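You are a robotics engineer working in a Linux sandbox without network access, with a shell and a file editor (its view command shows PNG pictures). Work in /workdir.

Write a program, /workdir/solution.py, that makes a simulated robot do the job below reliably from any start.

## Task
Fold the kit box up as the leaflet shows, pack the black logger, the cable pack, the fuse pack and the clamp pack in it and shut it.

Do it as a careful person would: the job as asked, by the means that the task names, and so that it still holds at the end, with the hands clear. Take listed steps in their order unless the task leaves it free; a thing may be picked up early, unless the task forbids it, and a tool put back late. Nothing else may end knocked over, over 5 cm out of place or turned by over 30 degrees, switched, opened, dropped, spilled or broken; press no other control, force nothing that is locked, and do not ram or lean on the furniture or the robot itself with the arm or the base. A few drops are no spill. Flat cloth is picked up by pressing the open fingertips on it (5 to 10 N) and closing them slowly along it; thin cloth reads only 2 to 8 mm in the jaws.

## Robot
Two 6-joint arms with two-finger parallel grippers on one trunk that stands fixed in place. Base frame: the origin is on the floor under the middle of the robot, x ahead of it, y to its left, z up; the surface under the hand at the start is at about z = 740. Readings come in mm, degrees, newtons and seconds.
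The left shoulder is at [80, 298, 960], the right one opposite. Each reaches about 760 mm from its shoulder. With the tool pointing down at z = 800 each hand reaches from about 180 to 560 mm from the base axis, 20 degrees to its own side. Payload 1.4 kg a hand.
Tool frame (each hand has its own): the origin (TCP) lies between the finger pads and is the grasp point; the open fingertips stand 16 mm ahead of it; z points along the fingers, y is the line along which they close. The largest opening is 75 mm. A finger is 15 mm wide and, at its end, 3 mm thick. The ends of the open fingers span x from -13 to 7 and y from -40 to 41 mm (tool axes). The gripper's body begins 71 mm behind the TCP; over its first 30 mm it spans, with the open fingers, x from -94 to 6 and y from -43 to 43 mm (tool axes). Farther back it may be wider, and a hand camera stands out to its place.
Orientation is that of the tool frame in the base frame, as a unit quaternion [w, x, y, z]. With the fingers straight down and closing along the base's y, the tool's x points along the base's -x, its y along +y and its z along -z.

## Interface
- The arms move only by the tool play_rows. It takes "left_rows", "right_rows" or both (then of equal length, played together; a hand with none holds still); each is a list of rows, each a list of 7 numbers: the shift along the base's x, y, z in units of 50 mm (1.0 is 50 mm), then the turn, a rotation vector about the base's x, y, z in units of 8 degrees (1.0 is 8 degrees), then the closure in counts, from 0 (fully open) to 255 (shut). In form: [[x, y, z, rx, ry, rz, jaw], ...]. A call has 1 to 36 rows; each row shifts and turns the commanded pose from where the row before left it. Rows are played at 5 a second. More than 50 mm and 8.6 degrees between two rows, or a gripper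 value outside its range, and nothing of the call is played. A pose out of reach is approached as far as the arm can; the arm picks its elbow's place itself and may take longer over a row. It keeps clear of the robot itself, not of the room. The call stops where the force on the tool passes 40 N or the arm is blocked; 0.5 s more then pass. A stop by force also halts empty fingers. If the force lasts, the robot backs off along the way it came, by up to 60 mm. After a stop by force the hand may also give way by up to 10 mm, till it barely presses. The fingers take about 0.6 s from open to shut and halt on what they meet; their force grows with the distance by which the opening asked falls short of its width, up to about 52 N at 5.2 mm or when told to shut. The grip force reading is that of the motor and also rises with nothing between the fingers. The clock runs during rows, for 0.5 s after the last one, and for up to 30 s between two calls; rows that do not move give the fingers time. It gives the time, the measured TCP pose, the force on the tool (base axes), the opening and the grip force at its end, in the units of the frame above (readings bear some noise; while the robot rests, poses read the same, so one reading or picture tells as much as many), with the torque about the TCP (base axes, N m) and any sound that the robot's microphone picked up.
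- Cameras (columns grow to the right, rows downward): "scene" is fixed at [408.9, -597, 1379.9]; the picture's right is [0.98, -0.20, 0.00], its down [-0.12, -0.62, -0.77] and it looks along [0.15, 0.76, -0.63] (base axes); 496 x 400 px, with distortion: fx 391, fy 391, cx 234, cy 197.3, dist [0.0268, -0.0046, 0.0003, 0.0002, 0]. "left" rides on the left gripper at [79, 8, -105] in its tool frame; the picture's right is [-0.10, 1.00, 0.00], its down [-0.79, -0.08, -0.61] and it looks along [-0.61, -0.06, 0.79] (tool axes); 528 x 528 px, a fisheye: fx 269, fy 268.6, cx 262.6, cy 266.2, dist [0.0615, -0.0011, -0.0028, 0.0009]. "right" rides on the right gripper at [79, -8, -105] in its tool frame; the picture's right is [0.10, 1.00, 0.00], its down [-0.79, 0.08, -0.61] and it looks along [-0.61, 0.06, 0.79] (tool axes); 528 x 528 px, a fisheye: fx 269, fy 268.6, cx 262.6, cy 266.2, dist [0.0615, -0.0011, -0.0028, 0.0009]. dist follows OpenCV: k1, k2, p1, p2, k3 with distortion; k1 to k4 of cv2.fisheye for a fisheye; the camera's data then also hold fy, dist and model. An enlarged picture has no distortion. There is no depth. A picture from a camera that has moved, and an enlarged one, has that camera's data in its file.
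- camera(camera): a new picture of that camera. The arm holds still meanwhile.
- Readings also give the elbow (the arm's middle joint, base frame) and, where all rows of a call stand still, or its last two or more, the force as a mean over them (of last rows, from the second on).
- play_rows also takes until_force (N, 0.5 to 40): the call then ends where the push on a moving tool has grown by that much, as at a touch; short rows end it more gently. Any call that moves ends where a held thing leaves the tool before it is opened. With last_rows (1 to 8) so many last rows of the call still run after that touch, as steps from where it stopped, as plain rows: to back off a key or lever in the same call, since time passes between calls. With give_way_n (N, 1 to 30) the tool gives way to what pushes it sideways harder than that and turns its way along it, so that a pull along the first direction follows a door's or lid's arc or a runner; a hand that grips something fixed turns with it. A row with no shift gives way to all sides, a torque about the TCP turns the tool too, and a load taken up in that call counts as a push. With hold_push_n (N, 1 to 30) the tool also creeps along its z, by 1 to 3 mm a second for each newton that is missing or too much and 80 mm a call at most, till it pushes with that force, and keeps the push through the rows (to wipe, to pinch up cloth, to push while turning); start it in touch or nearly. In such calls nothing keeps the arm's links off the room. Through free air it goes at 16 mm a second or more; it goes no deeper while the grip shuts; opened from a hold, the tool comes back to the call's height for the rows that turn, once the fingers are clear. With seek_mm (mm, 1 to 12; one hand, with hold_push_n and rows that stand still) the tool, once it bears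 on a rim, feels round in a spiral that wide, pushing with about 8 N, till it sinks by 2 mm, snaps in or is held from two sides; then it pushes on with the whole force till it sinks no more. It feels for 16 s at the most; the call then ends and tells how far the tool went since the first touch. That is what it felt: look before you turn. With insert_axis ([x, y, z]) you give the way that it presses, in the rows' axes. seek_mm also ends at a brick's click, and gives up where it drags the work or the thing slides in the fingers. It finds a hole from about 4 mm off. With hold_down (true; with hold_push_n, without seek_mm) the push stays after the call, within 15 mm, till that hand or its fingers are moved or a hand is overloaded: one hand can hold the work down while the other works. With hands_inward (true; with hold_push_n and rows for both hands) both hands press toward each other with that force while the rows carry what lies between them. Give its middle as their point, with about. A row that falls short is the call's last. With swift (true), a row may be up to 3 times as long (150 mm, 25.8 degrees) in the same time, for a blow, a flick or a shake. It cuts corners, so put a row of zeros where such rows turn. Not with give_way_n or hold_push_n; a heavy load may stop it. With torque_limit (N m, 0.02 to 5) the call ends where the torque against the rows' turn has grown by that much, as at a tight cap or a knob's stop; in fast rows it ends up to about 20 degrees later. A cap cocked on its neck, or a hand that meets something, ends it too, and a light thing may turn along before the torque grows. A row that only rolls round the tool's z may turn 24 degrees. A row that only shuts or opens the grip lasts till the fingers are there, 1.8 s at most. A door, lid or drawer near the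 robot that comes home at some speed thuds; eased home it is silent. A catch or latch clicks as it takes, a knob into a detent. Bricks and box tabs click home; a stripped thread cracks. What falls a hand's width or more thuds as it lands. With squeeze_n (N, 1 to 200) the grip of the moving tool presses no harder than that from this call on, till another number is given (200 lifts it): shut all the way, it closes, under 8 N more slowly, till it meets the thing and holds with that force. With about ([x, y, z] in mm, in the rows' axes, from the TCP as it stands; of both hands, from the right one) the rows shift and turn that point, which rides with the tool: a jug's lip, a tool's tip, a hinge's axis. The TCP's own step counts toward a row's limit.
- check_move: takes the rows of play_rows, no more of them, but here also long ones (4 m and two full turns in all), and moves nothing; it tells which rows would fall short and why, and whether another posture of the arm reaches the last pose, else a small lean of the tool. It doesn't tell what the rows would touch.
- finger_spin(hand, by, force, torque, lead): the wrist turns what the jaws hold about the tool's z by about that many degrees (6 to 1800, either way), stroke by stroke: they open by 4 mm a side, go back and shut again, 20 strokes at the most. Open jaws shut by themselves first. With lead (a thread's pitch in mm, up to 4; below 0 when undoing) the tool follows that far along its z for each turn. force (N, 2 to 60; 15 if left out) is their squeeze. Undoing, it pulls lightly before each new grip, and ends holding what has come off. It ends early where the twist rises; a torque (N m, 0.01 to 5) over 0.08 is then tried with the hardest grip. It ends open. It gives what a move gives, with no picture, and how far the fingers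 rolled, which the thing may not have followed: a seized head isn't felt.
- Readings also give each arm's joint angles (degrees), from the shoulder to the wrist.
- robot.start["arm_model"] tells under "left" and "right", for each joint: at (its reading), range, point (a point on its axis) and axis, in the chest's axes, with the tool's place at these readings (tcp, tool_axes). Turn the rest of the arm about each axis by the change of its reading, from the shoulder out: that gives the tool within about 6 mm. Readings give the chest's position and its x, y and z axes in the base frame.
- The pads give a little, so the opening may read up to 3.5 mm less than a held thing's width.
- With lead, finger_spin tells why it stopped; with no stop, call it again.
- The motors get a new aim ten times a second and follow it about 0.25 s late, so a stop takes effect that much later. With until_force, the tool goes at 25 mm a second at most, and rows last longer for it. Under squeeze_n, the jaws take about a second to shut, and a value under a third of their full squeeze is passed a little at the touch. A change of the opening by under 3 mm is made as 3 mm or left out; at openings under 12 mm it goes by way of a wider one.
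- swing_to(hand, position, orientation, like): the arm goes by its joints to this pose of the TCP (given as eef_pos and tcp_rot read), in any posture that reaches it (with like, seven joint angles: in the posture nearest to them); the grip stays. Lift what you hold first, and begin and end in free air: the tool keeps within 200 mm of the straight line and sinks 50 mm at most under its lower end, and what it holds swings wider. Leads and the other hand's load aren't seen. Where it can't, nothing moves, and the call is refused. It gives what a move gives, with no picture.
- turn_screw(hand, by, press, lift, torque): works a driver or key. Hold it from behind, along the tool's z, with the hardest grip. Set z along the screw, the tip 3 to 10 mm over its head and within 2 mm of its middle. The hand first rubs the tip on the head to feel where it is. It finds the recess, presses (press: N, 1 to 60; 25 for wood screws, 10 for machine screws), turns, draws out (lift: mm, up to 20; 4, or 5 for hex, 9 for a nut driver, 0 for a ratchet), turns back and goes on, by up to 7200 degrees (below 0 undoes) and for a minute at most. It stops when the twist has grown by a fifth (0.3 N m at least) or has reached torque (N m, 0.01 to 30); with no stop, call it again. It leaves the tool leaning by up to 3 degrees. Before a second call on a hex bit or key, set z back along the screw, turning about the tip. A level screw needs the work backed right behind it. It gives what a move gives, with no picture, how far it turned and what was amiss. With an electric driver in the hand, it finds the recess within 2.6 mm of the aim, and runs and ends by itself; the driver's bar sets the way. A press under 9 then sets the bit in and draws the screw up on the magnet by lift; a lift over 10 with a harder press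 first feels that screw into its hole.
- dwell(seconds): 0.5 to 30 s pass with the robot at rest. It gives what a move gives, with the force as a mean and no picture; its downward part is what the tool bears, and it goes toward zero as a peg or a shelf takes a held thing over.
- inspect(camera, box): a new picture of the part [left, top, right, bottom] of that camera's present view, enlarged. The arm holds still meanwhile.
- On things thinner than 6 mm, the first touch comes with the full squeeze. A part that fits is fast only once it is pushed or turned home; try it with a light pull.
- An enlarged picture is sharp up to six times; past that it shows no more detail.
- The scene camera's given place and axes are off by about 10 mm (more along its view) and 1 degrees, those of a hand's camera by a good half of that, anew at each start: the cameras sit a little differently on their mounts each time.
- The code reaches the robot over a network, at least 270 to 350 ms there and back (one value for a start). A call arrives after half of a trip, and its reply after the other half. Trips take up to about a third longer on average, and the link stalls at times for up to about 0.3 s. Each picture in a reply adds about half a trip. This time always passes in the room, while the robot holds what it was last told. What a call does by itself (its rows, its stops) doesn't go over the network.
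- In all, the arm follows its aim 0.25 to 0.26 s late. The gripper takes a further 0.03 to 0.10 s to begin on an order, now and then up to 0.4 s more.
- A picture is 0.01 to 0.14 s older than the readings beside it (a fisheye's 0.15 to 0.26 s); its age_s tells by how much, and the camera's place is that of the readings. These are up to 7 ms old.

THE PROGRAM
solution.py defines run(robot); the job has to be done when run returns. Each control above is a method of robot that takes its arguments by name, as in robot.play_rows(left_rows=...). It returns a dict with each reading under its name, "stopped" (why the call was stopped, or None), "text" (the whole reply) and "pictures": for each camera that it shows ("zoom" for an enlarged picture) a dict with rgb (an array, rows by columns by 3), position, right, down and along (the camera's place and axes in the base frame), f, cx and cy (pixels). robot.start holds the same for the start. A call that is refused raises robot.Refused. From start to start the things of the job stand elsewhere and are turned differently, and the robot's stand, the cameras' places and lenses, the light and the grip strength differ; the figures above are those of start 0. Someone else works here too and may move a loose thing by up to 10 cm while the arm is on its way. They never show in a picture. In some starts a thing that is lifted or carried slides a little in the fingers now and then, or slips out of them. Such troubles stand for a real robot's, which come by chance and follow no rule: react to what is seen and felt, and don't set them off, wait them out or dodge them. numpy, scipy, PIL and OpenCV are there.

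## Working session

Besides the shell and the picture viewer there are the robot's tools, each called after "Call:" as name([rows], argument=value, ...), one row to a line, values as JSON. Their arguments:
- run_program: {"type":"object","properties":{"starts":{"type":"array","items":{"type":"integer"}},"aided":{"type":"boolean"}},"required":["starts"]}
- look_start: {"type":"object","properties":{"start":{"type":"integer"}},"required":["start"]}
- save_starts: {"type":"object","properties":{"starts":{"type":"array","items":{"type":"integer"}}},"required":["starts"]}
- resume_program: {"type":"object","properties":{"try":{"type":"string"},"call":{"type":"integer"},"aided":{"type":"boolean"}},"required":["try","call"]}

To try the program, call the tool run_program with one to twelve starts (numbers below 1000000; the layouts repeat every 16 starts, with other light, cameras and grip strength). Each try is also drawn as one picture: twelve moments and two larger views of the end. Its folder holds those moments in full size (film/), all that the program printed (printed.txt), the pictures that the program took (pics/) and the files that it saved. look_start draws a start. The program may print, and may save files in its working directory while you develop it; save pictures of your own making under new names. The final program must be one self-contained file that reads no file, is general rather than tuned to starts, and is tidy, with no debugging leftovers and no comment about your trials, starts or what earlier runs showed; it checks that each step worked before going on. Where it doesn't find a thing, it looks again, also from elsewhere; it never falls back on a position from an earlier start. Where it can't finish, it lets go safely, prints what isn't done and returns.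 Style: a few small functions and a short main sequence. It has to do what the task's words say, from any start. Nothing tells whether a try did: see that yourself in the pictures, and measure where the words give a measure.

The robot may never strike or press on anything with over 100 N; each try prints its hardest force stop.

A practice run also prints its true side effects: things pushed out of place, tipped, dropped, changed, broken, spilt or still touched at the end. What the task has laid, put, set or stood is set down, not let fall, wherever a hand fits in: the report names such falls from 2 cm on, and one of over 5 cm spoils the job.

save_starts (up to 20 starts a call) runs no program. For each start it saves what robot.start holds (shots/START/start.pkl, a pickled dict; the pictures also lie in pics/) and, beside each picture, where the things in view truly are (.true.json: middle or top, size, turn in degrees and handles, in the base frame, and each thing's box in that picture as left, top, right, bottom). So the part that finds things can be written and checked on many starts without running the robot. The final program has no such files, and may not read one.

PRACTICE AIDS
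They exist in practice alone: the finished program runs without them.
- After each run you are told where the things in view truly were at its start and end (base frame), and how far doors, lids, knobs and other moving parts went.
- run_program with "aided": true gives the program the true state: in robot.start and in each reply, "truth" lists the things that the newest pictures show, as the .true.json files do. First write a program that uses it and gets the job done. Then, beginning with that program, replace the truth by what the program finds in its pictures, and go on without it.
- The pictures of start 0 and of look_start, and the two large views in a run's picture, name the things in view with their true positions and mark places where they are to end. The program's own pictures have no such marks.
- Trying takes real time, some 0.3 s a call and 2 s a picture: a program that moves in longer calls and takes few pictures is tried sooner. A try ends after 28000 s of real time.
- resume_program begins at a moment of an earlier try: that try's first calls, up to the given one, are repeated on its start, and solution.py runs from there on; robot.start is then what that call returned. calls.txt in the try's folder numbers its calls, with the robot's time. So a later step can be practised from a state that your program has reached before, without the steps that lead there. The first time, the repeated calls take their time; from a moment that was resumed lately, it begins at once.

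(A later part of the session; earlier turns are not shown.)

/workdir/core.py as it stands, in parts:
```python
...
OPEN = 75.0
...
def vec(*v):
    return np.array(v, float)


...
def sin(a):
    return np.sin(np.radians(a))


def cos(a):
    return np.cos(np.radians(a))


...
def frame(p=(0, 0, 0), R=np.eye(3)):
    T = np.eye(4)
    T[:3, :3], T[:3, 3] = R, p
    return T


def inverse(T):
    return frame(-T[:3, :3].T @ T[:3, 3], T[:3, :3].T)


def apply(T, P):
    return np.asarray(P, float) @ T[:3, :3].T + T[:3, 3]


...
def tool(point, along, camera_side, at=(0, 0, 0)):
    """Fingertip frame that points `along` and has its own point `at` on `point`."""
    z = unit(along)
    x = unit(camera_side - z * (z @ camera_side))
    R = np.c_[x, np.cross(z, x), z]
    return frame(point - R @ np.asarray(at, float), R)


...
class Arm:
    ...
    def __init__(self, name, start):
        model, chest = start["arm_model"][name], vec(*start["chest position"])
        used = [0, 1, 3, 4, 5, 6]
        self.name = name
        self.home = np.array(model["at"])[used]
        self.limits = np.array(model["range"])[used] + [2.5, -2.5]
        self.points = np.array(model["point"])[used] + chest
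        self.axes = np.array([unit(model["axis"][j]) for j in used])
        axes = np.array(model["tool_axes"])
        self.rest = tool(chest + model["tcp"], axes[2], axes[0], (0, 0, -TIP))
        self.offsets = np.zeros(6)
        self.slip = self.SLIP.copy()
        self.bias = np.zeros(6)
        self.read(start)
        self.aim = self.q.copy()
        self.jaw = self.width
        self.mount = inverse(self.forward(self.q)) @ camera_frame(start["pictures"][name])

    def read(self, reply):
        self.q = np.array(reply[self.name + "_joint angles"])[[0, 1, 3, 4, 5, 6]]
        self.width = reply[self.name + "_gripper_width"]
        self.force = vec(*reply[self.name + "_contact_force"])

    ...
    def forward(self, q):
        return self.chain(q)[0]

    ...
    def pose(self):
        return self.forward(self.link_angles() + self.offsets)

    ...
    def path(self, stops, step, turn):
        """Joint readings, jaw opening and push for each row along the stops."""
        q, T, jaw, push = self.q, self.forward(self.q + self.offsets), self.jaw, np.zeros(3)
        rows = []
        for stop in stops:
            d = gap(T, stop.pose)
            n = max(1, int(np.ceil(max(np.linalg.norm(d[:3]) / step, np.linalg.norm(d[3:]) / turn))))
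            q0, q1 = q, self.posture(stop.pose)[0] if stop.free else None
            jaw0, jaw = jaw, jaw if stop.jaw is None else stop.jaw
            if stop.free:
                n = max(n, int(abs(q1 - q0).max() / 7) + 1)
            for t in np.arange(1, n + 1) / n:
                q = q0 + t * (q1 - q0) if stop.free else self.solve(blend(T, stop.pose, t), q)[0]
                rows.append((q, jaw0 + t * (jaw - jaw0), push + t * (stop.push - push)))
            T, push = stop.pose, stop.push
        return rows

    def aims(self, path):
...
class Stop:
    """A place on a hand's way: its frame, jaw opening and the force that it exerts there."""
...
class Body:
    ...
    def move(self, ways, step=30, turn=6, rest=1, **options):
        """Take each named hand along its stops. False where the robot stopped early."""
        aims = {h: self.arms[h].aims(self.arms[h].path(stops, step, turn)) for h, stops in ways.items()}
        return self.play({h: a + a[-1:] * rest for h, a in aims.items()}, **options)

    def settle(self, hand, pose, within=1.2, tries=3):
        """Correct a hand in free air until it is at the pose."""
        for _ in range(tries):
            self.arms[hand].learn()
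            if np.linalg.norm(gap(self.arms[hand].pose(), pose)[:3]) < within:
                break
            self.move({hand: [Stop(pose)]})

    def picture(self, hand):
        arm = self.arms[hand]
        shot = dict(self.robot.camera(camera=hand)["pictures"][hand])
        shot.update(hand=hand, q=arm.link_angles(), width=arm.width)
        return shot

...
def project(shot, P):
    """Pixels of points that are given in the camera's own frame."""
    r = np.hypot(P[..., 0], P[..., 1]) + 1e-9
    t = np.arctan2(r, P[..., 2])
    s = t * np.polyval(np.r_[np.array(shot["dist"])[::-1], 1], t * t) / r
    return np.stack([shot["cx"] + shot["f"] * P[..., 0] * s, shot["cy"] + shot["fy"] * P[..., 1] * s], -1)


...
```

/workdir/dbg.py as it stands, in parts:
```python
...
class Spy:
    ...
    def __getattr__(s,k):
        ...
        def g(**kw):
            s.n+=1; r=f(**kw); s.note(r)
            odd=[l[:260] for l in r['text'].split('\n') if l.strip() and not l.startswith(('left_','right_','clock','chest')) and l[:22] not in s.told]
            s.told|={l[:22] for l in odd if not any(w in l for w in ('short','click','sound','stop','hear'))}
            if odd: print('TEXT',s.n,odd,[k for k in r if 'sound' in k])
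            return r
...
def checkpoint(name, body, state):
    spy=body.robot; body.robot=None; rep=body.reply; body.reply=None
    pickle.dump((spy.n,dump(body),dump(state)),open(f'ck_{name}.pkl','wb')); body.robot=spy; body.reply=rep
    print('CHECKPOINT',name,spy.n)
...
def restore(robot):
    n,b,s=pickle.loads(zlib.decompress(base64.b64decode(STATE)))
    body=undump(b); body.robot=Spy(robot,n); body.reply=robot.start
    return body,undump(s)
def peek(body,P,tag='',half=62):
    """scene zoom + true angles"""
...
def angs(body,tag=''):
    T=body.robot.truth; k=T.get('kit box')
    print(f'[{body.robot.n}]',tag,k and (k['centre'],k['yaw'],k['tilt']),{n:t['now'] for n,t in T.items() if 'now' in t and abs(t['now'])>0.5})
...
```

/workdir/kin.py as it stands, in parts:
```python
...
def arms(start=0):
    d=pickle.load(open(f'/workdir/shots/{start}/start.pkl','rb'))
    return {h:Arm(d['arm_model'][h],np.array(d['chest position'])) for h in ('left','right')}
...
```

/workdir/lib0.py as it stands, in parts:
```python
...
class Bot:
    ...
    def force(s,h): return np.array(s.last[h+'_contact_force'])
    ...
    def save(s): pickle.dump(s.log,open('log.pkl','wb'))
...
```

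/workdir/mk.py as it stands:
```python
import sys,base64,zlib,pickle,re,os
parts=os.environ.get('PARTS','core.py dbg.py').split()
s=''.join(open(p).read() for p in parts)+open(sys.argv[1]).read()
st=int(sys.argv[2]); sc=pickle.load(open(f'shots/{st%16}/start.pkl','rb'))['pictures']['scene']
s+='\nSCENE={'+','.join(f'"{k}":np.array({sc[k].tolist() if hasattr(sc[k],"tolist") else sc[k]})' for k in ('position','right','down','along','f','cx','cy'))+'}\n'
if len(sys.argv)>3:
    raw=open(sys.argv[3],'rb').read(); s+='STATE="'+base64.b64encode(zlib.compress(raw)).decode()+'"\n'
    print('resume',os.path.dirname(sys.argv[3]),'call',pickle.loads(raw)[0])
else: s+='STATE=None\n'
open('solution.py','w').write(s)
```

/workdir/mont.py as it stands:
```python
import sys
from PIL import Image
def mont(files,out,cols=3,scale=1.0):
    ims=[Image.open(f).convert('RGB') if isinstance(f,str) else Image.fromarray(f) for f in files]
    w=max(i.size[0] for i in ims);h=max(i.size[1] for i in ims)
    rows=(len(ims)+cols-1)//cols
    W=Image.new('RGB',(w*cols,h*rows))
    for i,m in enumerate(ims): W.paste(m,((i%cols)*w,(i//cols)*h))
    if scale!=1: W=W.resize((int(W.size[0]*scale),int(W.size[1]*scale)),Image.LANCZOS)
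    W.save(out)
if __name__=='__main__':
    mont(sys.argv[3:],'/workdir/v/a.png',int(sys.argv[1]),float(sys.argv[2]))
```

Call:
resume_program(try="007_start13", call=27, aided=true)

```text
start 13: the program ran to its end; ended at 257 s after 53 calls; force stops 0; side effects: kit box is still touched; picture: runs/009_start13/film.png
truly, at the start (base frame, mm): kit box middle [443.0, 120.0, 741.0], turned -173.0 degrees; black logger middle [343.0, -296.0, 749.0], turned 59.0 degrees; kit box inside top [443.0, 119.0, 743.0], turned -173.0 degrees; cable pack middle [537.0, -328.0, 749.0], turned 2.0 degrees; fuse pack middle [352.0, 429.0, 748.0], turned 20.0 degrees; clamp pack middle [482.0, 400.0, 749.0], turned -171.0 degrees; kit box right front ear middle [315.0, 218.0, 741.0], turned to -0.0 degrees (shut 90.0, open 0.0); kit box right side middle [328.0, 107.0, 741.0], turned to 0.0 degrees (shut 90.0, open 0.0); kit box right back ear middle [341.0, -3.0, 741.0], turned to 0.0 degrees (shut 90.0, open 0.0); kit box right lid wing middle [364.0, -111.0, 741.0], turned to 0.0 degrees (shut 90.0, open 0.0); kit box front wall middle [430.0, 231.0, 741.0], turned to -0.0 degrees (shut 90.0, open 0.0); kit box wall top middle [427.0, 258.0, 741.0], turned to -0.0 degrees (shut 90.0, open 0.0); kit box inner wall middle [423.0, 286.0, 741.0], turned to -0.0 degrees (shut 90.0, open 0.0); kit box back wall middle [456.0, 10.0, 741.0], turned to -0.0 degrees (shut 90.0, open 0.0); kit box lid middle [468.0, -96.0, 741.0], turned to 0.0 degrees (shut 90.0, open 0.0); kit box lid flap middle [480.0, -196.0, 741.0], turned to 0.0 degrees (shut 90.0, open 0.0)
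truly, at the end (base frame, mm): kit box middle [444.0, 119.0, 741.0], turned -173.0 degrees; black logger middle [343.0, -296.0, 749.0], turned 59.0 degrees; kit box inside top [444.0, 118.0, 743.0], turned -173.0 degrees; cable pack middle [537.0, -328.0, 749.0], turned 2.0 degrees; fuse pack middle [352.0, 429.0, 748.0], turned 20.0 degrees; clamp pack middle [482.0, 400.0, 749.0], turned -171.0 degrees; kit box front wall middle [431.0, 230.0, 742.0], turned to 0.0 degrees (shut 90.0, open 0.0); kit box left side middle [560.0, 132.0, 742.0], turned to 0.1 degrees (shut 90.0, open 0.0); kit box wall top middle [428.0, 258.0, 742.0], turned to -0.0 degrees (shut 90.0, open 0.0); kit box left front ear middle [547.0, 244.0, 742.0], turned to 0.0 degrees (shut 90.0, open 0.0); kit box back wall middle [457.0, 9.0, 741.0], turned to 0.0 degrees (shut 90.0, open 0.0); kit box right side middle [329.0, 106.0, 742.0], turned to 0.0 degrees (shut 90.0, open 0.0); kit box inner wall middle [425.0, 285.0, 742.0], turned to -0.0 degrees (shut 90.0, open 0.0); kit box right front ear middle [316.0, 218.0, 742.0], turned to -0.0 degrees (shut 90.0, open 0.0); kit box right back ear middle [342.0, -4.0, 742.0], turned to 0.0 degrees (shut 90.0, open 0.0); kit box left back ear middle [572.0, 22.0, 742.0], turned to 0.0 degrees (shut 90.0, open 0.0)
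truly, parts that move: kit box right front ear turns from 90 (shut) to 0 (open) degrees: -0 at the start, -0 to -0 on the way, -0 at the end; kit box right side turns from 90 (shut) to 0 (open) degrees: 0 at the start, 0 to 0 on the way, 0 at the end; kit box right back ear turns from 90 (shut) to 0 (open) degrees: 0 at the start, 0 to 0 on the way, 0 at the end; kit box right lid wing turns from 90 (shut) to 0 (open) degrees: 0 at the start, 0 to 0 on the way, 0 at the end; kit box front wall turns from 90 (shut) to 0 (open) degrees: -0 at the start, -0 to -0 on the way, 0 at the end; kit box wall top turns from 90 (shut) to 0 (open) degrees: -0 at the start, -0 to -0 on the way, -0 at the end; kit box inner wall turns from 90 (shut) to 0 (open) degrees: -0 at the start, -0 to -0 on the way, -0 at the end; kit box back wall turns from 90 (shut) to 0 (open) degrees: -0 at the start, -0 to -0 on the way, 0 at the end
.7 -11.9   3.8  -7.7] F [-1.1 -2.   0.5] w 75.0
TEXT 42 ['taken'] []
[42]  ([444.0, 120.0, 741.0], -173.0, 0) {}
TEXT 44 ['right hand out of reach, approached as far as the arm can: row 15 (row 15: the arm would meet the other arm; short by 6.0 mm and 2.0 degrees)'] []
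4 right tip [-111.9  -41.3  104.8] z [0.16, 0.05, -0.99] lag [  6.3  15.5  -3.9 -13.    5.   -8.7] F [-0.1  0.9  1.2] w 75.0
[45]  ([444.0, 120.0, 741.0], -173.0, 0) {}
10 right tip [-111.3  -42.1  112. ] z [0.15, 0.06, -0.99] lag [  6.6  15.4  -3.5 -13.3   5.6  -8.5] F [0.5 0.2 1.2] w 75.0
[48]  ([444.0, 120.0, 741.0], -173.0, 0) {}
18 right tip [-110.3  -44.1  119.3] z [0.15, 0.05, -0.99] lag [  6.6  14.7  -2.3 -14.3   5.4  -9. ] F [-1.3 -2.   0.7] w 75.0
[51]  ([444.0, 120.0, 741.0], -173.0, 0) {}
28 right tip [-105.6  -44.   127.3] z [0.15, 0.05, -0.99] lag [  6.4  13.8  -1.1 -14.6   5.2  -8.8] F [-1.3 -1.1  0.9] w 75.0
[54]  ([444.0, 120.0, 741.0], -173.0, 0) {}
hover right tip [-136.8  -40.6   98. ] z [0.16, 0.02, -0.99] lag [  6.3  16.1  -4.9 -12.6   5.2  -8.8] F [0.1 0.6 0.5] w 75.0
on card right tip [-146.6  -51.7   78.1] z [0.12, -0.0, -0.99] lag [  6.2  17.1  -7.  -11.1   3.   -7.5] F [0.6 0.7 0.7] w 75.0
table right tip [-162.1  -50.2   74. ] z [0.12, -0.01, -0.99] lag [  6.1  17.5  -7.4 -10.2   2.9  -7.5] F [0.5 0.7 0.7] w 75.0
in right tip [-92.  -45.3 103.5] z [0.27, 0.05, -0.96] lag [  6.1  13.6  -2.9 -14.7   6.5  -9.2] F [-2.1 -0.9 -1.2] w 75.0
[67]  ([444.0, 119.0, 741.0], -173.0, 0) {}
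4 right tip [-104.3  -31.3  103. ] z [0.29, 0.06, -0.96] lag [  6.4  16.4  -4.8 -12.9   6.1  -9.2] F [-1.3 -1.1  0.2] w 75.0
[70]  ([444.0, 119.0, 741.0], -173.0, 0) {}
10 right tip [-101.3  -30.8  116.2] z [0.29, 0.08, -0.95] lag [  6.6  16.9  -3.9 -13.3   6.2  -9. ] F [0.1 0.6 1.9] w 75.0
[73]  ([444.0, 119.0, 741.0], -173.0, 0) {}
TEXT 75 ['right hand out of reach, approached as far as the arm can: row 18 (row 18: the arm would meet the other arm; short by 12.0 mm and 3.0 degrees)'] []
18 right tip [-102.3  -34.1  131.3] z [0.29, 0.08, -0.96] lag [  6.8  17.4  -3.1 -15.    6.6  -9.8] F [-0.4 -0.9  1.3] w 75.0
[76]  ([444.0, 119.0, 741.0], -173.0, 0) {}
28 right tip [-79.6 -51.1 141.9] z [0.29, 0.06, -0.95] lag [  6.7  16.3  -1.2 -15.7   6.5  -9.6] F [-0.  -0.1  1.5] w 75.0
[79]  ([444.0, 119.0, 741.0], -173.0, 0) {}
TEXT 80 ['right hand out of reach, approached as far as the arm can: row 6 (row 6: the arm would meet the other arm; short by 12.0 mm and 1.0 degrees)'] []
CHECKPOINT lift 80
```

View /workdir/runs/009_start13/film.png

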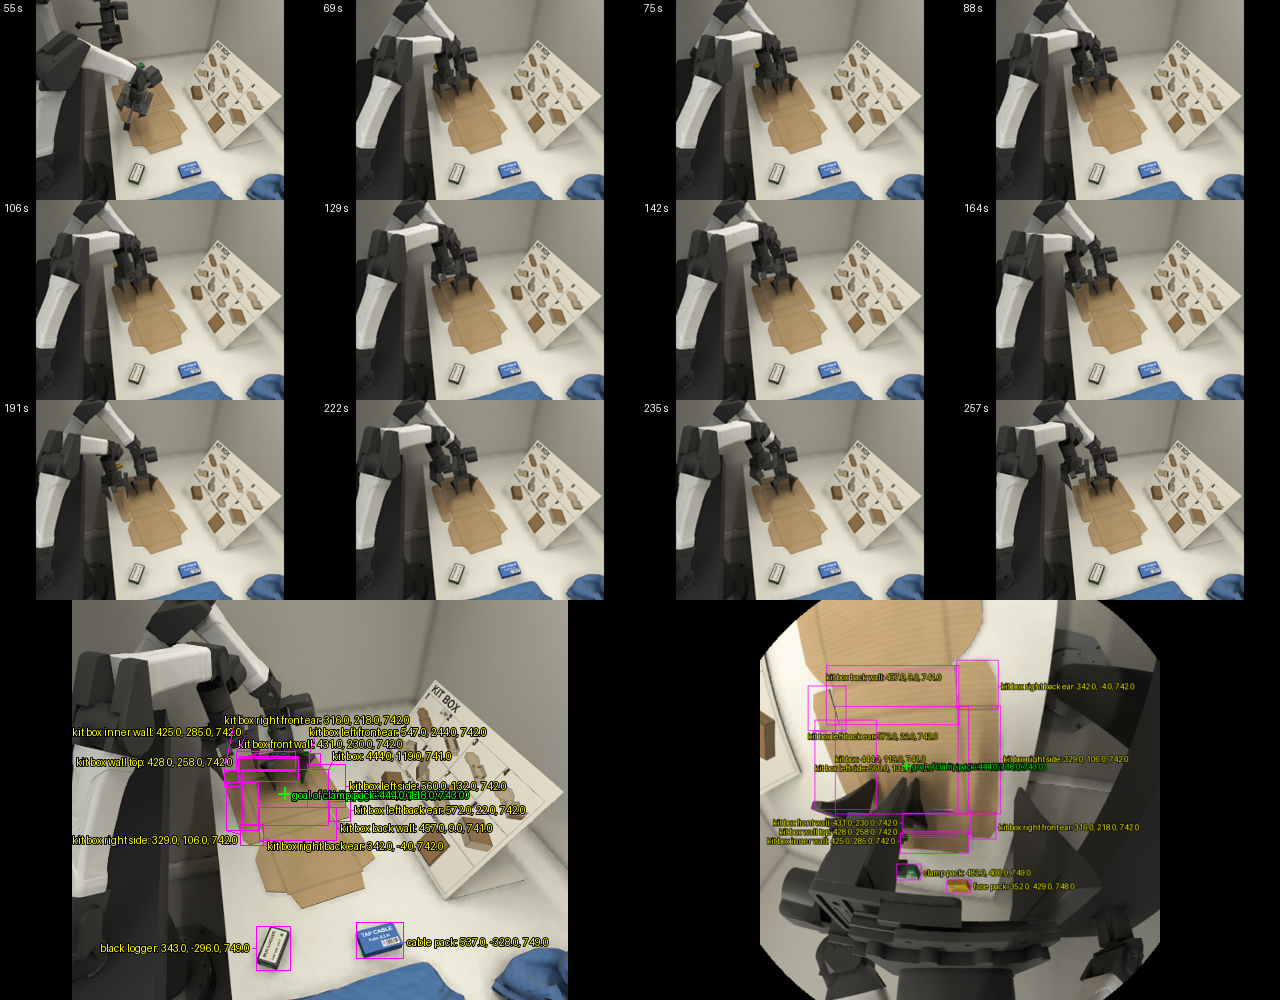

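```bash
cd /workdir; head -12 runs/009_start13/printed.txt | cut -c1-330
```

```text
TEXT 28 ["left joints allow a turn about the tool's z of: [50.0, -190.0]"] []
hold left tip [19.4 15.5  5.3] z [-0.0, -0.56, -0.83] lag [0.5 5.8 2.9 2.2 3.8 0.2] F [-2.1  1.5 17.3] w 74.9
TEXT 30 ['right hand out of reach, approached as far as the arm can: row 15 (row 15: the arm would meet the other arm; short by 12.0 mm and 2.0 degrees)', "right joints allow a turn about the tool's z of: [150.0, -90.0]"] []
TEXT 31 ['the right forearm leant on something, up to 5 N'] []
hover right tip [-92.2 -49.2 102.3] z [0.17, 0.04, -0.98] lag [ 8.5 13.9 -2.4 -8.   1.2 -7.1] F [1.8 1.1 1.4] w 75.0
TEXT 34 ['right hand out of reach, approached as far as the arm can: row 32 (row 32: the arm would meet the other arm; short by 4.0 mm and 1.0 degrees)'] []
on card right tip [-94.8 -54.7  96.1] z [0.16, 0.02, -0.99] lag [ 8.6 15.2 -1.5 -7.9 -0.7 -6.8] F [-0.9 -1.3  0.3] w 75.0
TEXT 36 ['right hand out of reach, approached as far as the arm can: row 6 (row 6: the arm would meet the other arm; short by 3.0 mm and 0.0 degrees)'] []
table right tip [-108.6  -50.9   92.1] z [0.17, 0.03, -0.99] lag [ 8.6 16.4 -2.7 -7.1 -1.1 -6.5] F [-2.  -0.7  1.4] w 75.0
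TEXT 41 ['right hand out of reach, approached as far as the arm can: row 3 (row 3: the arm would meet the other arm; short by 7.0 mm and 1.0 degrees)'] []
in right tip [-98.3 -44.1  99.4] z [0.19, 0.05, -0.98] lag [  5.7  13.2  -2.7 -11.9   3.8  -7.7] F [-1.1 -2.   0.5] w 75.0
TEXT 42 ['taken'] []
```

```bash
cd /workdir; sed -i "s/('left_','right_','clock','chest')/('left_','right_','clock','chest','taken','left joints allow','right joints allow')/" dbg.py
cat > e7.py <<'E'
def run(robot):
    body,B=restore(robot); L,R=body.arms['left'],body.arms['right']; M=B[:3,:3]
    def P(x,w,lean,y=0,h=3):
        # inner finger's face on (x,y,h)
        T=tool(vec(0,0,0),vec(sin(lean),0,-cos(lean)),Y)
        s=np.sign(T[0,1])
        return B@tool(vec(x,y,h),vec(sin(lean),0,-cos(lean)),Y,(0,s*w/2,0))
    def tell(tag):
        T=inverse(B)@L.pose(); s=np.sign(T[0,1])
        print(tag,'A',apply(T,(0,s*L.width/2,0)),'B',apply(T,(0,-s*L.width/2,0)),'w',L.width,'F',L.force@M,'g',body.reply['left_grip_force'])
    for lean,x in ((4,-82),(6,-82)):
        w=66
        body.move({'left':[Stop(frame(Z*50)@P(x,w,lean),w,free=True),Stop(frame(Z*10)@P(x,w,lean))]}); body.settle('left',frame(Z*10)@P(x,w,lean)); tell('hover')
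        body.move({'left':[Stop(P(x,w,lean)),Stop(P(x,w,3),push=(0,0,-12))]},step=4,rest=2); tell('down')
        body.move({'left':[Stop(P(x,v,3),v,push=(0,0,-12)) for v in (62,58,54,50)]},rest=3,squeeze_n=6); tell('pinch')
        body.picture('left'); angs(body)
        for a in (-3,-10,-20,-30):
            body.move({'left':[Stop(P(x,54,a),50,push=(0,0,-12))]},turn=2,rest=2); tell(a)
            body.picture('left'); angs(body)
        if body.robot.truth['right side']['now']>5: break
        body.move({'left':[Stop(frame(Z*50)@P(x,w,lean),w)]})
    checkpoint('lift',body,B)
E
python3 mk.py e7.py 13 runs/007_start13/ck_cal.pkl
```

```text
resume runs/007_start13 call 27
```

Call:
resume_program(try="007_start13", call=27, aided=true)

```text
start 13: the program ran to its end; ended at 107 s after 32 calls; force stops 0; side effects: none; picture: runs/010_start13/film.png
truly, at the start (base frame, mm): kit box middle [443.0, 120.0, 741.0], turned -173.0 degrees; black logger middle [343.0, -296.0, 749.0], turned 59.0 degrees; kit box inside top [443.0, 119.0, 743.0], turned -173.0 degrees; cable pack middle [537.0, -328.0, 749.0], turned 2.0 degrees; fuse pack middle [352.0, 429.0, 748.0], turned 20.0 degrees; clamp pack middle [482.0, 400.0, 749.0], turned -171.0 degrees; kit box right front ear middle [315.0, 218.0, 741.0], turned to -0.0 degrees (shut 90.0, open 0.0); kit box right side middle [328.0, 107.0, 741.0], turned to 0.0 degrees (shut 90.0, open 0.0); kit box right back ear middle [341.0, -3.0, 741.0], turned to 0.0 degrees (shut 90.0, open 0.0); kit box right lid wing middle [364.0, -111.0, 741.0], turned to 0.0 degrees (shut 90.0, open 0.0); kit box front wall middle [430.0, 231.0, 741.0], turned to -0.0 degrees (shut 90.0, open 0.0); kit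 box wall top middle [427.0, 258.0, 741.0], turned to -0.0 degrees (shut 90.0, open 0.0); kit box inner wall middle [423.0, 286.0, 741.0], turned to -0.0 degrees (shut 90.0, open 0.0); kit box back wall middle [456.0, 10.0, 741.0], turned to -0.0 degrees (shut 90.0, open 0.0); kit box lid middle [468.0, -96.0, 741.0], turned to 0.0 degrees (shut 90.0, open 0.0); kit box lid flap middle [480.0, -196.0, 741.0], turned to 0.0 degrees (shut 90.0, open 0.0)
truly, at the end (base frame, mm): kit box middle [440.0, 121.0, 741.0], turned -173.0 degrees; black logger middle [343.0, -296.0, 749.0], turned 59.0 degrees; kit box inside top [440.0, 120.0, 743.0], turned -173.0 degrees; cable pack middle [537.0, -328.0, 749.0], turned 2.0 degrees; fuse pack middle [352.0, 429.0, 748.0], turned 20.0 degrees; clamp pack middle [482.0, 400.0, 749.0], turned -171.0 degrees; kit box right side middle [324.0, 107.0, 742.0], turned to 0.0 degrees (shut 90.0, open 0.0); kit box right back ear middle [338.0, -3.0, 742.0], turned to 0.1 degrees (shut 90.0, open 0.0); kit box right front ear middle [311.0, 219.0, 742.0], turned to 0.0 degrees (shut 90.0, open 0.0); kit box back wall middle [453.0, 11.0, 741.0], turned to -0.0 degrees (shut 90.0, open 0.0); kit box front wall middle [426.0, 232.0, 742.0], turned to 0.1 degrees (shut 90.0, open 0.0); kit box wall top middle [423.0, 259.0, 742.0], turned to -0.0 degrees (shut 90.0, open 0.0); kit box inner wall middle [419.0, 287.0, 742.0], turned to -0.0 degrees (shut 90.0, open 0.0); kit box right lid wing middle [361.0, -111.0, 742.0], turned to 0.0 degrees (shut 90.0, open 0.0); kit box left side middle [555.0, 135.0, 741.0], turned to -0.0 degrees (shut 90.0, open 0.0); kit box lid middle [466.0, -94.0, 741.0], turned to 0.0 degrees (shut 90.0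, open 0.0)
truly, parts that move: kit box right front ear turns from 90 (shut) to 0 (open) degrees: -0 at the start, -0 to -0 on the way, 0 at the end; kit box right side turns from 90 (shut) to 0 (open) degrees: 0 at the start, 0 to 7.1 on the way, 0 at the end; kit box right back ear turns from 90 (shut) to 0 (open) degrees: 0 at the start, 0 to 0.1 on the way, 0.1 at the end; kit box right lid wing turns from 90 (shut) to 0 (open) degrees: 0 at the start, 0 to 0 on the way, 0 at the end; kit box front wall turns from 90 (shut) to 0 (open) degrees: -0 at the start, -0 to 0.1 on the way, 0.1 at the end; kit box wall top turns from 90 (shut) to 0 (open) degrees: -0 at the start, -0 to -0 on the way, -0 at the end; kit box inner wall turns from 90 (shut) to 0 (open) degrees: -0 at the start, -0 to -0 on the way, -0 at the end; kit box back wall turns from 90 (shut) to 0 (open) degrees: -0 at the start, -0 to 0.1 on the way, -0 at the end
hover A [-81.6   0.9  12.6] B [-147.3    0.6    8.2] w 65.9 F [ 1.5  0.1 -1.1] g 0.0
down A [-82.6   1.1   4.9] B [-148.4    1.3    1.9] w 65.8 F [-1.5  1.  12.8] g 0.0
pinch A [-87.1   1.8   4.2] B [-143.4    2.1    2.3] w 56.4 F [-5.   0.6 12.6] g 7.2
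[34]  ([441.0, 120.0, 741.0], -173.0, 0) {}
-3 A [-87.1   2.2   4.1] B [-143.     2.5    7.8] w 56.0 F [-4.4  2.  13.4] g 3.8
[36]  ([441.0, 120.0, 741.0], -173.0, 0) {'right side': 7.1}
-10 A [-87.6   1.6   4.8] B [-135.3    1.5   13.4] w 48.4 F [-3.3  1.4 10.9] g 0.0
[38]  ([441.0, 120.0, 741.0], -173.0, 0) {}
-20 A [-88.2   2.8   4.9] B [-133.5    2.6   21.5] w 48.3 F [-3.9  1.2 10.9] g 0.0
[40]  ([441.0, 120.0, 741.0], -173.0, 0) {}
-30 A [-87.9   2.4   4.9] B [-131.3    1.9   31.1] w 50.7 F [-3.9  1.8 11.1] g 0.1
[42]  ([441.0, 120.0, 741.0], -173.0, 0) {}
hover A [-81.8   0.8  11.9] B [-147.9    0.7    5.1] w 66.4 F [ 2.  -1.7 -0.8] g 0.1
down A [-80.7  -1.4   5.4] B [-146.7   -1.1    1.7] w 66.1 F [-1.4  1.2 13.7] g 0.1
pinch A [-87.1  -0.6   4. ] B [-145.2   -0.4    2.2] w 58.1 F [-5.8 -0.7 13.4] g 4.4
[50]  ([439.0, 121.0, 741.0], -173.0, 0) {'right side': 0.6}
-3 A [-89.3  -0.3   4.3] B [-143.9   -0.1    7.9] w 54.7 F [-4.5 -0.9 12.6] g 4.7
[52]  ([440.0, 121.0, 741.0], -173.0, 0) {'right side': 6.8}
-10 A [-89.4  -0.6   4.3] B [-138.8   -0.7   13.6] w 50.3 F [-4.6  0.6 10.8] g 0.2
[54]  ([440.0, 121.0, 741.0], -173.0, 0) {}
-20 A [-89.4   0.1   4.4] B [-136.4   -0.2   22.4] w 50.3 F [-3.8  0.5 10.8] g 0.0
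[56]  ([440.0, 121.0, 741.0], -173.0, 0) {}
-30 A [-89.6   0.5   4.8] B [-132.9    0.3   30.4] w 50.3 F [-4.   0.9 11. ] g 0.0
[58]  ([440.0, 121.0, 741.0], -173.0, 0) {}
CHECKPOINT lift 59
```

```bash
cd /workdir; python3 - <<'E'
s=open('core.py').read()
s=s.replace("self.forward(self.q + self.offsets), self.jaw, np.zeros(3)","self.forward(self.q + self.offsets), self.jaw, self.push")
s=s.replace("            T, push = stop.pose, stop.push\n        return rows","            T, push = stop.pose, stop.push\n        self.push = push\n        return rows")
s=s.replace("        self.bias = np.zeros(6)\n","        self.bias = np.zeros(6)\n        self.push = np.zeros(3)\n")
open('core.py','w').write(s)
s=open('dbg.py').read()
s=s.replace("body.reply=robot.start\n","body.reply=robot.start\n    for a in body.arms.values(): a.__dict__.setdefault('push',np.zeros(3))\n")
s+='''
def zoom(body,h,P,half=45):
    a=body.arms[h]; lens=dict(cx=262.6,cy=266.2,f=269,fy=268.6,dist=[0.0615,-0.0011,-0.0028,0.0009])
    u=project(lens,apply(inverse(a.pose()@a.mount),P))
    u=np.clip(u,half,527-half)
    return body.robot.inspect(camera=h,box=[int(u[0]-half),int(u[1]-half),int(u[0]+half),int(u[1]+half)])
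'''
open('dbg.py','w').write(s)
E
cat > e7.py <<'E'
def run(robot):
    body,B=restore(robot); L,R=body.arms['left'],body.arms['right']; M=B[:3,:3]
    def P(x,w,lean,y=40,h=3):
        T=tool(vec(0,0,0),vec(sin(lean),0,-cos(lean)),Y)
        s=np.sign(T[0,1])
        return B@tool(vec(x,y,h),vec(sin(lean),0,-cos(lean)),Y,(0,s*w/2,0))
    def tell(tag):
        T=inverse(B)@L.pose(); s=np.sign(T[0,1])
        zoom(body,'right',apply(B,(-125,40,12)))
        print(tag,'A',apply(T,(0,s*L.width/2,0)),'B',apply(T,(0,-s*L.width/2,0)),'w',L.width,'F',L.force@M,'g',body.reply['left_grip_force'],body.robot.truth['right side']['now'])
    body.move({'right':[Stop(B@tool(vec(-125,-120,20),vec(0,sin(45),-cos(45)),-Y),OPEN,free=True)]})
    for lean,x in ((5,-74),):
        w=74
        body.move({'left':[Stop(frame(Z*50)@P(x,w,lean),w,free=True),Stop(frame(Z*10)@P(x,w,lean))]}); body.settle('left',frame(Z*10)@P(x,w,lean)); tell('hover')
        body.move({'left':[Stop(P(x,w,lean)),Stop(P(x,w,3),push=(0,0,-18))]},step=4,rest=2); tell('down')
        body.move({'left':[Stop(P(x,v,3),v,push=(0,0,-18)) for v in (71,68,65)]+[Stop(P(x,65,3),40,push=(0,0,-18))]},rest=3,squeeze_n=9); tell('pinch')
        for a in (-2,-7,-12,-20,-30):
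            body.move({'left':[Stop(P(x,64,a),30,push=(0,0,-18))]},turn=2,rest=2); tell(a)
            if body.robot.truth['right side']['now']<1: break
    checkpoint('lift',body,B)
E
python3 mk.py e7.py 13 runs/007_start13/ck_cal.pkl
```

```text
resume runs/007_start13 call 27
```

Call:
resume_program(try="007_start13", call=27, aided=true)

```text
start 13: the program ran to its end; ended at 79 s after 12 calls; force stops 0; side effects: kit box is still touched; picture: runs/011_start13/film.png
truly, at the start (base frame, mm): kit box middle [443.0, 120.0, 741.0], turned -173.0 degrees; black logger middle [343.0, -296.0, 749.0], turned 59.0 degrees; kit box inside top [443.0, 119.0, 743.0], turned -173.0 degrees; cable pack middle [537.0, -328.0, 749.0], turned 2.0 degrees; fuse pack middle [352.0, 429.0, 748.0], turned 20.0 degrees; clamp pack middle [482.0, 400.0, 749.0], turned -171.0 degrees; kit box right front ear middle [315.0, 218.0, 741.0], turned to -0.0 degrees (shut 90.0, open 0.0); kit box right side middle [328.0, 107.0, 741.0], turned to 0.0 degrees (shut 90.0, open 0.0); kit box right back ear middle [341.0, -3.0, 741.0], turned to 0.0 degrees (shut 90.0, open 0.0); kit box right lid wing middle [364.0, -111.0, 741.0], turned to 0.0 degrees (shut 90.0, open 0.0); kit box front wall middle [430.0, 231.0, 741.0], turned to -0.0 degrees (shut 90.0, open 0.0); kit box wall top middle [427.0, 258.0, 741.0], turned to -0.0 degrees (shut 90.0, open 0.0); kit box inner wall middle [423.0, 286.0, 741.0], turned to -0.0 degrees (shut 90.0, open 0.0); kit box back wall middle [456.0, 10.0, 741.0], turned to -0.0 degrees (shut 90.0, open 0.0); kit box lid middle [468.0, -96.0, 741.0], turned to 0.0 degrees (shut 90.0, open 0.0); kit box lid flap middle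 [480.0, -196.0, 741.0], turned to 0.0 degrees (shut 90.0, open 0.0)
truly, at the end (base frame, mm): kit box middle [439.0, 120.0, 741.0], turned -173.0 degrees; black logger middle [343.0, -296.0, 749.0], turned 59.0 degrees; kit box inside top [439.0, 118.0, 743.0], turned -173.0 degrees; cable pack middle [537.0, -328.0, 749.0], turned 2.0 degrees; fuse pack middle [352.0, 429.0, 748.0], turned 20.0 degrees; clamp pack middle [482.0, 400.0, 749.0], turned -171.0 degrees; kit box right back ear middle [338.0, -4.0, 742.0], turned to 0.0 degrees (shut 90.0, open 0.0); kit box right side middle [324.0, 106.0, 741.0], turned to 0.0 degrees (shut 90.0, open 0.0); kit box right front ear middle [310.0, 217.0, 742.0], turned to 0.0 degrees (shut 90.0, open 0.0); kit box right lid wing middle [361.0, -112.0, 742.0], turned to 0.0 degrees (shut 90.0, open 0.0); kit box front wall middle [425.0, 231.0, 741.0], turned to 0.0 degrees (shut 90.0, open 0.0); kit box back wall middle [453.0, 10.0, 741.0], turned to 0.0 degrees (shut 90.0, open 0.0); kit box wall top middle [421.0, 258.0, 742.0], turned to -0.0 degrees (shut 90.0, open 0.0); kit box lid middle [466.0, -95.0, 742.0], turned to -0.0 degrees (shut 90.0, open 0.0); kit box inner wall middle [418.0, 285.0, 742.0], turned to -0.0 degrees (shut 90.0, open 0.0); kit box left side middle [554.0, 135.0, 742.0], turned to 0.0 degrees (shut 90.0, open 0.0)
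truly, parts that move: kit box right front ear turns from 90 (shut) to 0 (open) degrees: -0 at the start, -0 to -0 on the way, 0 at the end; kit box right side turns from 90 (shut) to 0 (open) degrees: 0 at the start, 0 to 6 on the way, 0 at the end; kit box right back ear turns from 90 (shut) to 0 (open) degrees: 0 at the start, 0 to 0 on the way, 0 at the end; kit box right lid wing turns from 90 (shut) to 0 (open) degrees: 0 at the start, 0 to 0 on the way, 0 at the end; kit box front wall turns from 90 (shut) to 0 (open) degrees: -0 at the start, -0 to 0.1 on the way, 0 at the end; kit box wall top turns from 90 (shut) to 0 (open) degrees: -0 at the start, -0 to -0 on the way, -0 at the end; kit box inner wall turns from 90 (shut) to 0 (open) degrees: -0 at the start, -0 to -0 on the way, -0 at the end; kit box back wall turns from 90 (shut) to 0 (open) degrees: -0 at the start, -0 to -0 on the way, 0 at the end
TEXT 31 ['5.73 times; it has an f, cx and cy of its own'] []
hover A [-73.5  40.9  12. ] B [-148.3   40.7    6. ] w 75.0 F [ 2.3 -2.4 -1.9] g 0.0 0.0
down A [-73.6  39.9   4.2] B [-148.4   40.2    1.4] w 74.8 F [ 0.6 -0.6 18.2] g 0.0 0.0
pinch A [-80.2  40.8   2.5] B [-145.9   41.3    0.4] w 65.8 F [-1.1 -2.6 21.7] g 7.1 -0.0
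-2 A [-78.9  40.6   2.8] B [-144.6   41.1    5.6] w 65.7 F [-6.  -0.5 17.5] g 6.4 6.0
-7 A [-82.5  40.5   3.6] B [-130.1   40.8    9.6] w 47.9 F [-3.3 -0.5 16.1] g 0.1 0.0
CHECKPOINT lift 39
```

```bash
cd /workdir; ls runs/011_start13/pics; python3 mont.py 3 0.8 runs/011_start13/pics/*.png
```

```text
043_zoom.json
043_zoom.png
045_zoom.json
045_zoom.png
048_zoom.json
048_zoom.png
050_zoom.json
050_zoom.png
052_zoom.json
052_zoom.png
```

View /workdir/v/a.png

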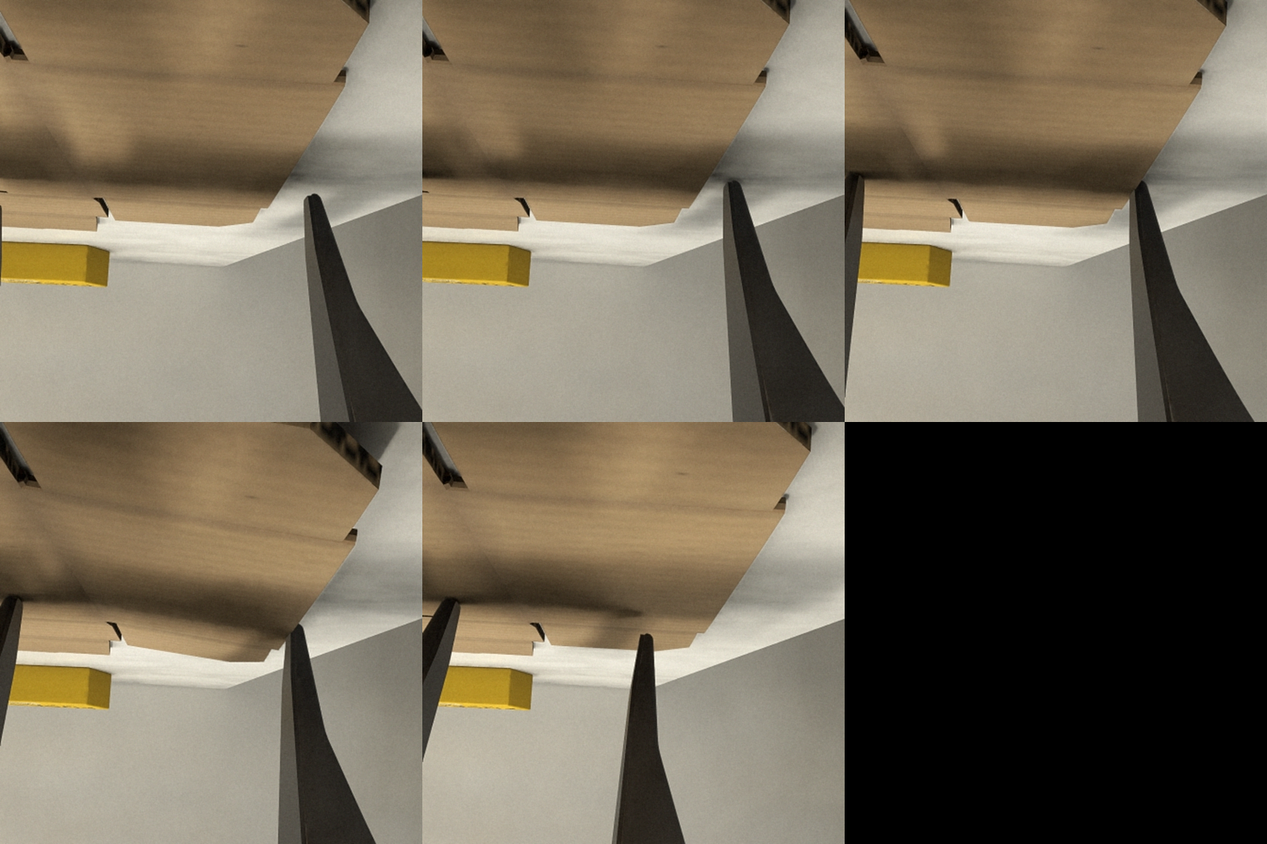

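```bash
cd /workdir; python3 - <<'E'
from PIL import Image
fs=['045','048','050','052']; cs=[(385,230),(370,235),(372,258),(280,268)]
W=Image.new('RGB',(1280,400))
for i,(f,c) in enumerate(zip(fs,cs)):
    im=Image.open(f'runs/011_start13/pics/{f}_zoom.png').crop((c[0]-40,c[1]-40,c[0]+40,c[1]+60)).resize((320,400),Image.BICUBIC).rotate(180)
    im=im.point(lambda v:255*(v/255)**0.6)
    W.paste(im,(320*i,0))
W.save('v/a.png')
E
```

```text
(no output)
```

View /workdir/v/a.png

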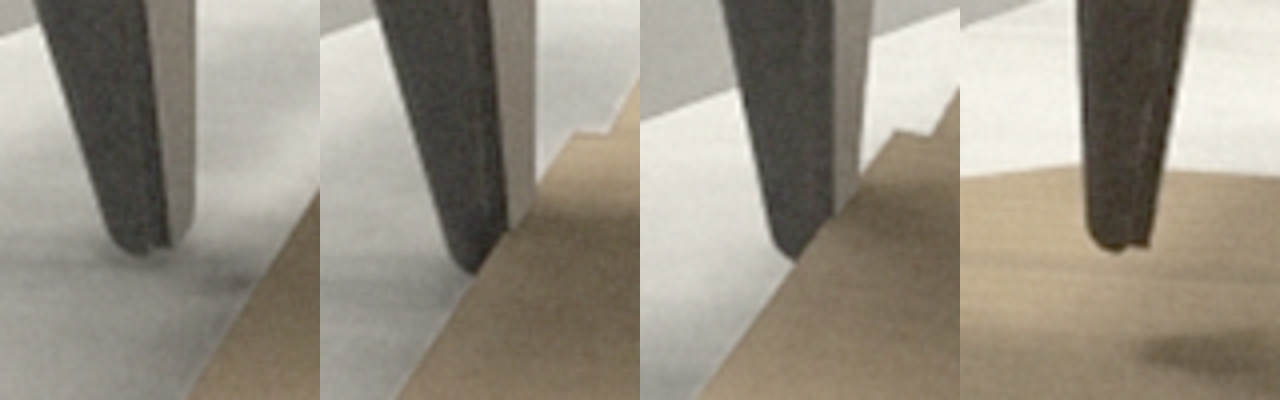

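```bash
cd /workdir; cat > e7.py <<'E'
def run(robot):
    body,B=restore(robot); L,R=body.arms['left'],body.arms['right']; M=B[:3,:3]
    def P(x,w,lean,y=40,h=3):
        T=tool(vec(0,0,0),vec(sin(lean),0,-cos(lean)),Y)
        s=np.sign(T[0,1])
        return B@tool(vec(x,y,h),vec(sin(lean),0,-cos(lean)),Y,(0,s*w/2,0))
    def tell(tag,pic=True):
        T=inverse(B)@L.pose(); s=np.sign(T[0,1])
        if pic: zoom(body,'right',apply(B,(-125,40,12)))
        print(tag,'A',apply(T,(0,s*L.width/2,0)),'B',apply(T,(0,-s*L.width/2,0)),'w',L.width,'F',L.force@M,'g',body.reply['left_grip_force'],body.robot.truth['right side']['now'],body.robot.truth['kit box']['centre'])
    body.move({'right':[Stop(B@tool(vec(-125,-120,20),vec(0,sin(45),-cos(45)),-Y),OPEN,free=True)]})
    for lean,x,sq,F in ((5,-74,9,18),(5,-77,16,26)):
        w=74
        body.move({'left':[Stop(frame(Z*50)@P(x,w,lean),w,free=True),Stop(frame(Z*10)@P(x,w,lean))]}); body.settle('left',frame(Z*10)@P(x,w,lean)); tell('hover',0)
        body.move({'left':[Stop(P(x,w,lean)),Stop(P(x,w,3),push=(0,0,-F))]},step=4,rest=2); tell('down',0)
        body.move({'left':[Stop(P(x,70,3),0,push=(0,0,-F))]},rest=5,squeeze_n=sq); tell('pinch')
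        for a in (-12,-25):
            body.move({'left':[Stop(P(x-3,64,a),0,push=(0,0,-F))]},turn=3,rest=1); tell(a)
            if body.robot.truth['right side']['now']<1: break
        else: break
        body.move({'left':[Stop(frame(Z*50)@P(x,w,lean),w)]})
    checkpoint('lift',body,B)
E
python3 mk.py e7.py 13 runs/007_start13/ck_cal.pkl
```

```text
resume runs/007_start13 call 27
```

Call:
resume_program(try="007_start13", call=27, aided=true)

```text
start 13: the program ran to its end; ended at 95 s after 22 calls; force stops 0; side effects: kit box is still touched; picture: runs/012_start13/film.png
truly, at the start (base frame, mm): kit box middle [443.0, 120.0, 741.0], turned -173.0 degrees; black logger middle [343.0, -296.0, 749.0], turned 59.0 degrees; kit box inside top [443.0, 119.0, 743.0], turned -173.0 degrees; cable pack middle [537.0, -328.0, 749.0], turned 2.0 degrees; fuse pack middle [352.0, 429.0, 748.0], turned 20.0 degrees; clamp pack middle [482.0, 400.0, 749.0], turned -171.0 degrees; kit box right front ear middle [315.0, 218.0, 741.0], turned to -0.0 degrees (shut 90.0, open 0.0); kit box right side middle [328.0, 107.0, 741.0], turned to 0.0 degrees (shut 90.0, open 0.0); kit box right back ear middle [341.0, -3.0, 741.0], turned to 0.0 degrees (shut 90.0, open 0.0); kit box right lid wing middle [364.0, -111.0, 741.0], turned to 0.0 degrees (shut 90.0, open 0.0); kit box front wall middle [430.0, 231.0, 741.0], turned to -0.0 degrees (shut 90.0, open 0.0); kit box wall top middle [427.0, 258.0, 741.0], turned to -0.0 degrees (shut 90.0, open 0.0); kit box inner wall middle [423.0, 286.0, 741.0], turned to -0.0 degrees (shut 90.0, open 0.0); kit box back wall middle [456.0, 10.0, 741.0], turned to -0.0 degrees (shut 90.0, open 0.0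); kit box lid middle [468.0, -96.0, 741.0], turned to 0.0 degrees (shut 90.0, open 0.0); kit box lid flap middle [480.0, -196.0, 741.0], turned to 0.0 degrees (shut 90.0, open 0.0)
truly, at the end (base frame, mm): kit box middle [435.0, 121.0, 741.0], turned -172.0 degrees; black logger middle [343.0, -296.0, 749.0], turned 59.0 degrees; kit box inside top [435.0, 119.0, 743.0], turned -172.0 degrees; cable pack middle [537.0, -328.0, 749.0], turned 2.0 degrees; fuse pack middle [352.0, 429.0, 748.0], turned 20.0 degrees; clamp pack middle [482.0, 400.0, 749.0], turned -171.0 degrees; kit box right back ear middle [335.0, -4.0, 743.0], turned to 0.0 degrees (shut 90.0, open 0.0); kit box right side middle [320.0, 105.0, 743.0], turned to 3.7 degrees (shut 90.0, open 0.0); kit box right front ear middle [305.0, 217.0, 743.0], turned to 0.0 degrees (shut 90.0, open 0.0); kit box right lid wing middle [360.0, -112.0, 742.0], turned to 0.1 degrees (shut 90.0, open 0.0); kit box front wall middle [420.0, 231.0, 742.0], turned to 0.0 degrees (shut 90.0, open 0.0); kit box wall top middle [416.0, 259.0, 742.0], turned to -0.0 degrees (shut 90.0, open 0.0); kit box back wall middle [450.0, 11.0, 741.0], turned to 0.0 degrees (shut 90.0, open 0.0); kit box inner wall middle [412.0, 286.0, 742.0], turned to -0.0 degrees (shut 90.0, open 0.0); kit box lid middle [464.0, -94.0, 742.0], turned to -0.0 degrees (shut 90.0, open 0.0); kit box left side middle [550.0, 137.0, 742.0], turned to -0.0 degrees (shut 90.0, open 0.0)
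truly, parts that move: kit box right front ear turns from 90 (shut) to 0 (open) degrees: -0 at the start, -0 to -0 on the way, 0 at the end; kit box right side turns from 90 (shut) to 0 (open) degrees: 0 at the start, 0 to 18.7 on the way, 3.7 at the end; kit box right back ear turns from 90 (shut) to 0 (open) degrees: 0 at the start, 0 to 0 on the way, 0 at the end; kit box right lid wing turns from 90 (shut) to 0 (open) degrees: 0 at the start, 0 to 0.1 on the way, 0.1 at the end; kit box front wall turns from 90 (shut) to 0 (open) degrees: -0 at the start, -0 to -0 on the way, 0 at the end; kit box wall top turns from 90 (shut) to 0 (open) degrees: -0 at the start, -0 to -0 on the way, -0 at the end; kit box inner wall turns from 90 (shut) to 0 (open) degrees: -0 at the start, -0 to -0 on the way, -0 at the end; kit box back wall turns from 90 (shut) to 0 (open) degrees: -0 at the start, -0 to -0 on the way, 0 at the end
hover A [-72.9  40.8  12.1] B [-147.6   40.5    5.7] w 75.0 F [ 2.2 -1.4 -1.3] g 0.2 0.0 [443.0, 120.0, 741.0]
down A [-73.4  40.8   3.7] B [-148.1   41.1    0.9] w 74.8 F [ 0.6  0.  17.5] g 0.1 0.0 [443.0, 120.0, 741.0]
TEXT 35 ['5.73 times; it has an f, cx and cy of its own'] []
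pinch A [-82.8  41.9   4.2] B [-145.    41.4    1.5] w 62.3 F [-1.4 -3.8 16. ] g 6.0 0.1 [439.0, 121.0, 741.0]
-12 A [-87.4  41.8   3.9] B [-127.5   42.    12.2] w 40.9 F [-2.3  0.4 13.5] g 0.1 0.3 [438.0, 120.0, 741.0]
hover A [-76.5  41.2  12.3] B [-150.2   41.1    6.1] w 73.9 F [ 1.8 -1.2 -1.8] g 0.0 0.3 [437.0, 121.0, 742.0]
down A [-77.6  39.3   3.8] B [-151.1   40.     0.7] w 73.6 F [ 0.9 -0.4 22.4] g 0.0 0.3 [437.0, 121.0, 742.0]
pinch A [-86.7  40.8   3.6] B [-149.7   40.7    1.2] w 63.1 F [-0.4 -2.  18.5] g 10.1 0.2 [436.0, 121.0, 741.0]
-12 A [-85.7  41.9   3. ] B [-146.4   41.7   15.9] w 62.0 F [-4.1 -0.7 22.5] g 10.3 18.7 [436.0, 121.0, 741.0]
-25 A [-85.8  41.8   3.6] B [-119.7   42.1   18.6] w 37.0 F [-2.  -0.7 17.2] g 0.0 3.7 [435.0, 121.0, 741.0]
CHECKPOINT lift 49
```

```bash
cd /workdir; cat > e7.py <<'E'
def run(robot):
    body,B=restore(robot); L,R=body.arms['left'],body.arms['right']; M=B[:3,:3]
    def P(x,w,lean,y=40,h=3):
        T=tool(vec(0,0,0),vec(sin(lean),0,-cos(lean)),Y)
        s=np.sign(T[0,1])
        return B@tool(vec(x,y,h),vec(sin(lean),0,-cos(lean)),Y,(0,s*w/2,0))
    def tell(tag,pic=True):
        T=inverse(B)@L.pose(); s=np.sign(T[0,1])
        if pic: zoom(body,'right',apply(B,(-125,40,20)),44)
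        print(tag,'A',apply(T,(0,s*L.width/2,0)),'B',apply(T,(0,-s*L.width/2,0)),'w',L.width,'F',L.force@M,'g',body.reply['left_grip_force'],body.robot.truth['right side']['now'],body.robot.truth['kit box']['centre'][0])
    body.move({'right':[Stop(B@tool(vec(-125,-120,20),vec(0,sin(45),-cos(45)),-Y),OPEN,free=True)]})
    for lean,x,sq,F in ((5,-72,22,32),):
        w=74
        body.move({'left':[Stop(frame(Z*50)@P(x,w,lean),w,free=True),Stop(frame(Z*10)@P(x,w,lean))]}); body.settle('left',frame(Z*10)@P(x,w,lean)); tell('hover',0)
        body.move({'left':[Stop(P(x,w,lean)),Stop(P(x,w,3),push=(0,0,-F))]},step=4,rest=2); tell('down',0)
        body.move({'left':[Stop(P(x,70,3),0,push=(0,0,-F))]},rest=5,squeeze_n=sq); tell('pinch')
        T=inverse(B)@L.pose(); s=np.sign(T[0,1]); x=apply(T,(0,s*L.width/2,0))[0]+2; w=L.width
        for a in (-5,-10,-14,-18,-22,-26,-30,-35,-40,-45):
            body.move({'left':[Stop(P(x,w,a),0,push=(0,0,-F))]},turn=3,rest=1); tell(a)
            if L.width<50: break
    body.move({'left':[Stop(frame(Z*50)@L.pose(),75)]}); tell('off')
    checkpoint('lift',body,B)
E
python3 mk.py e7.py 13 runs/007_start13/ck_cal.pkl
```

```text
resume runs/007_start13 call 27
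```

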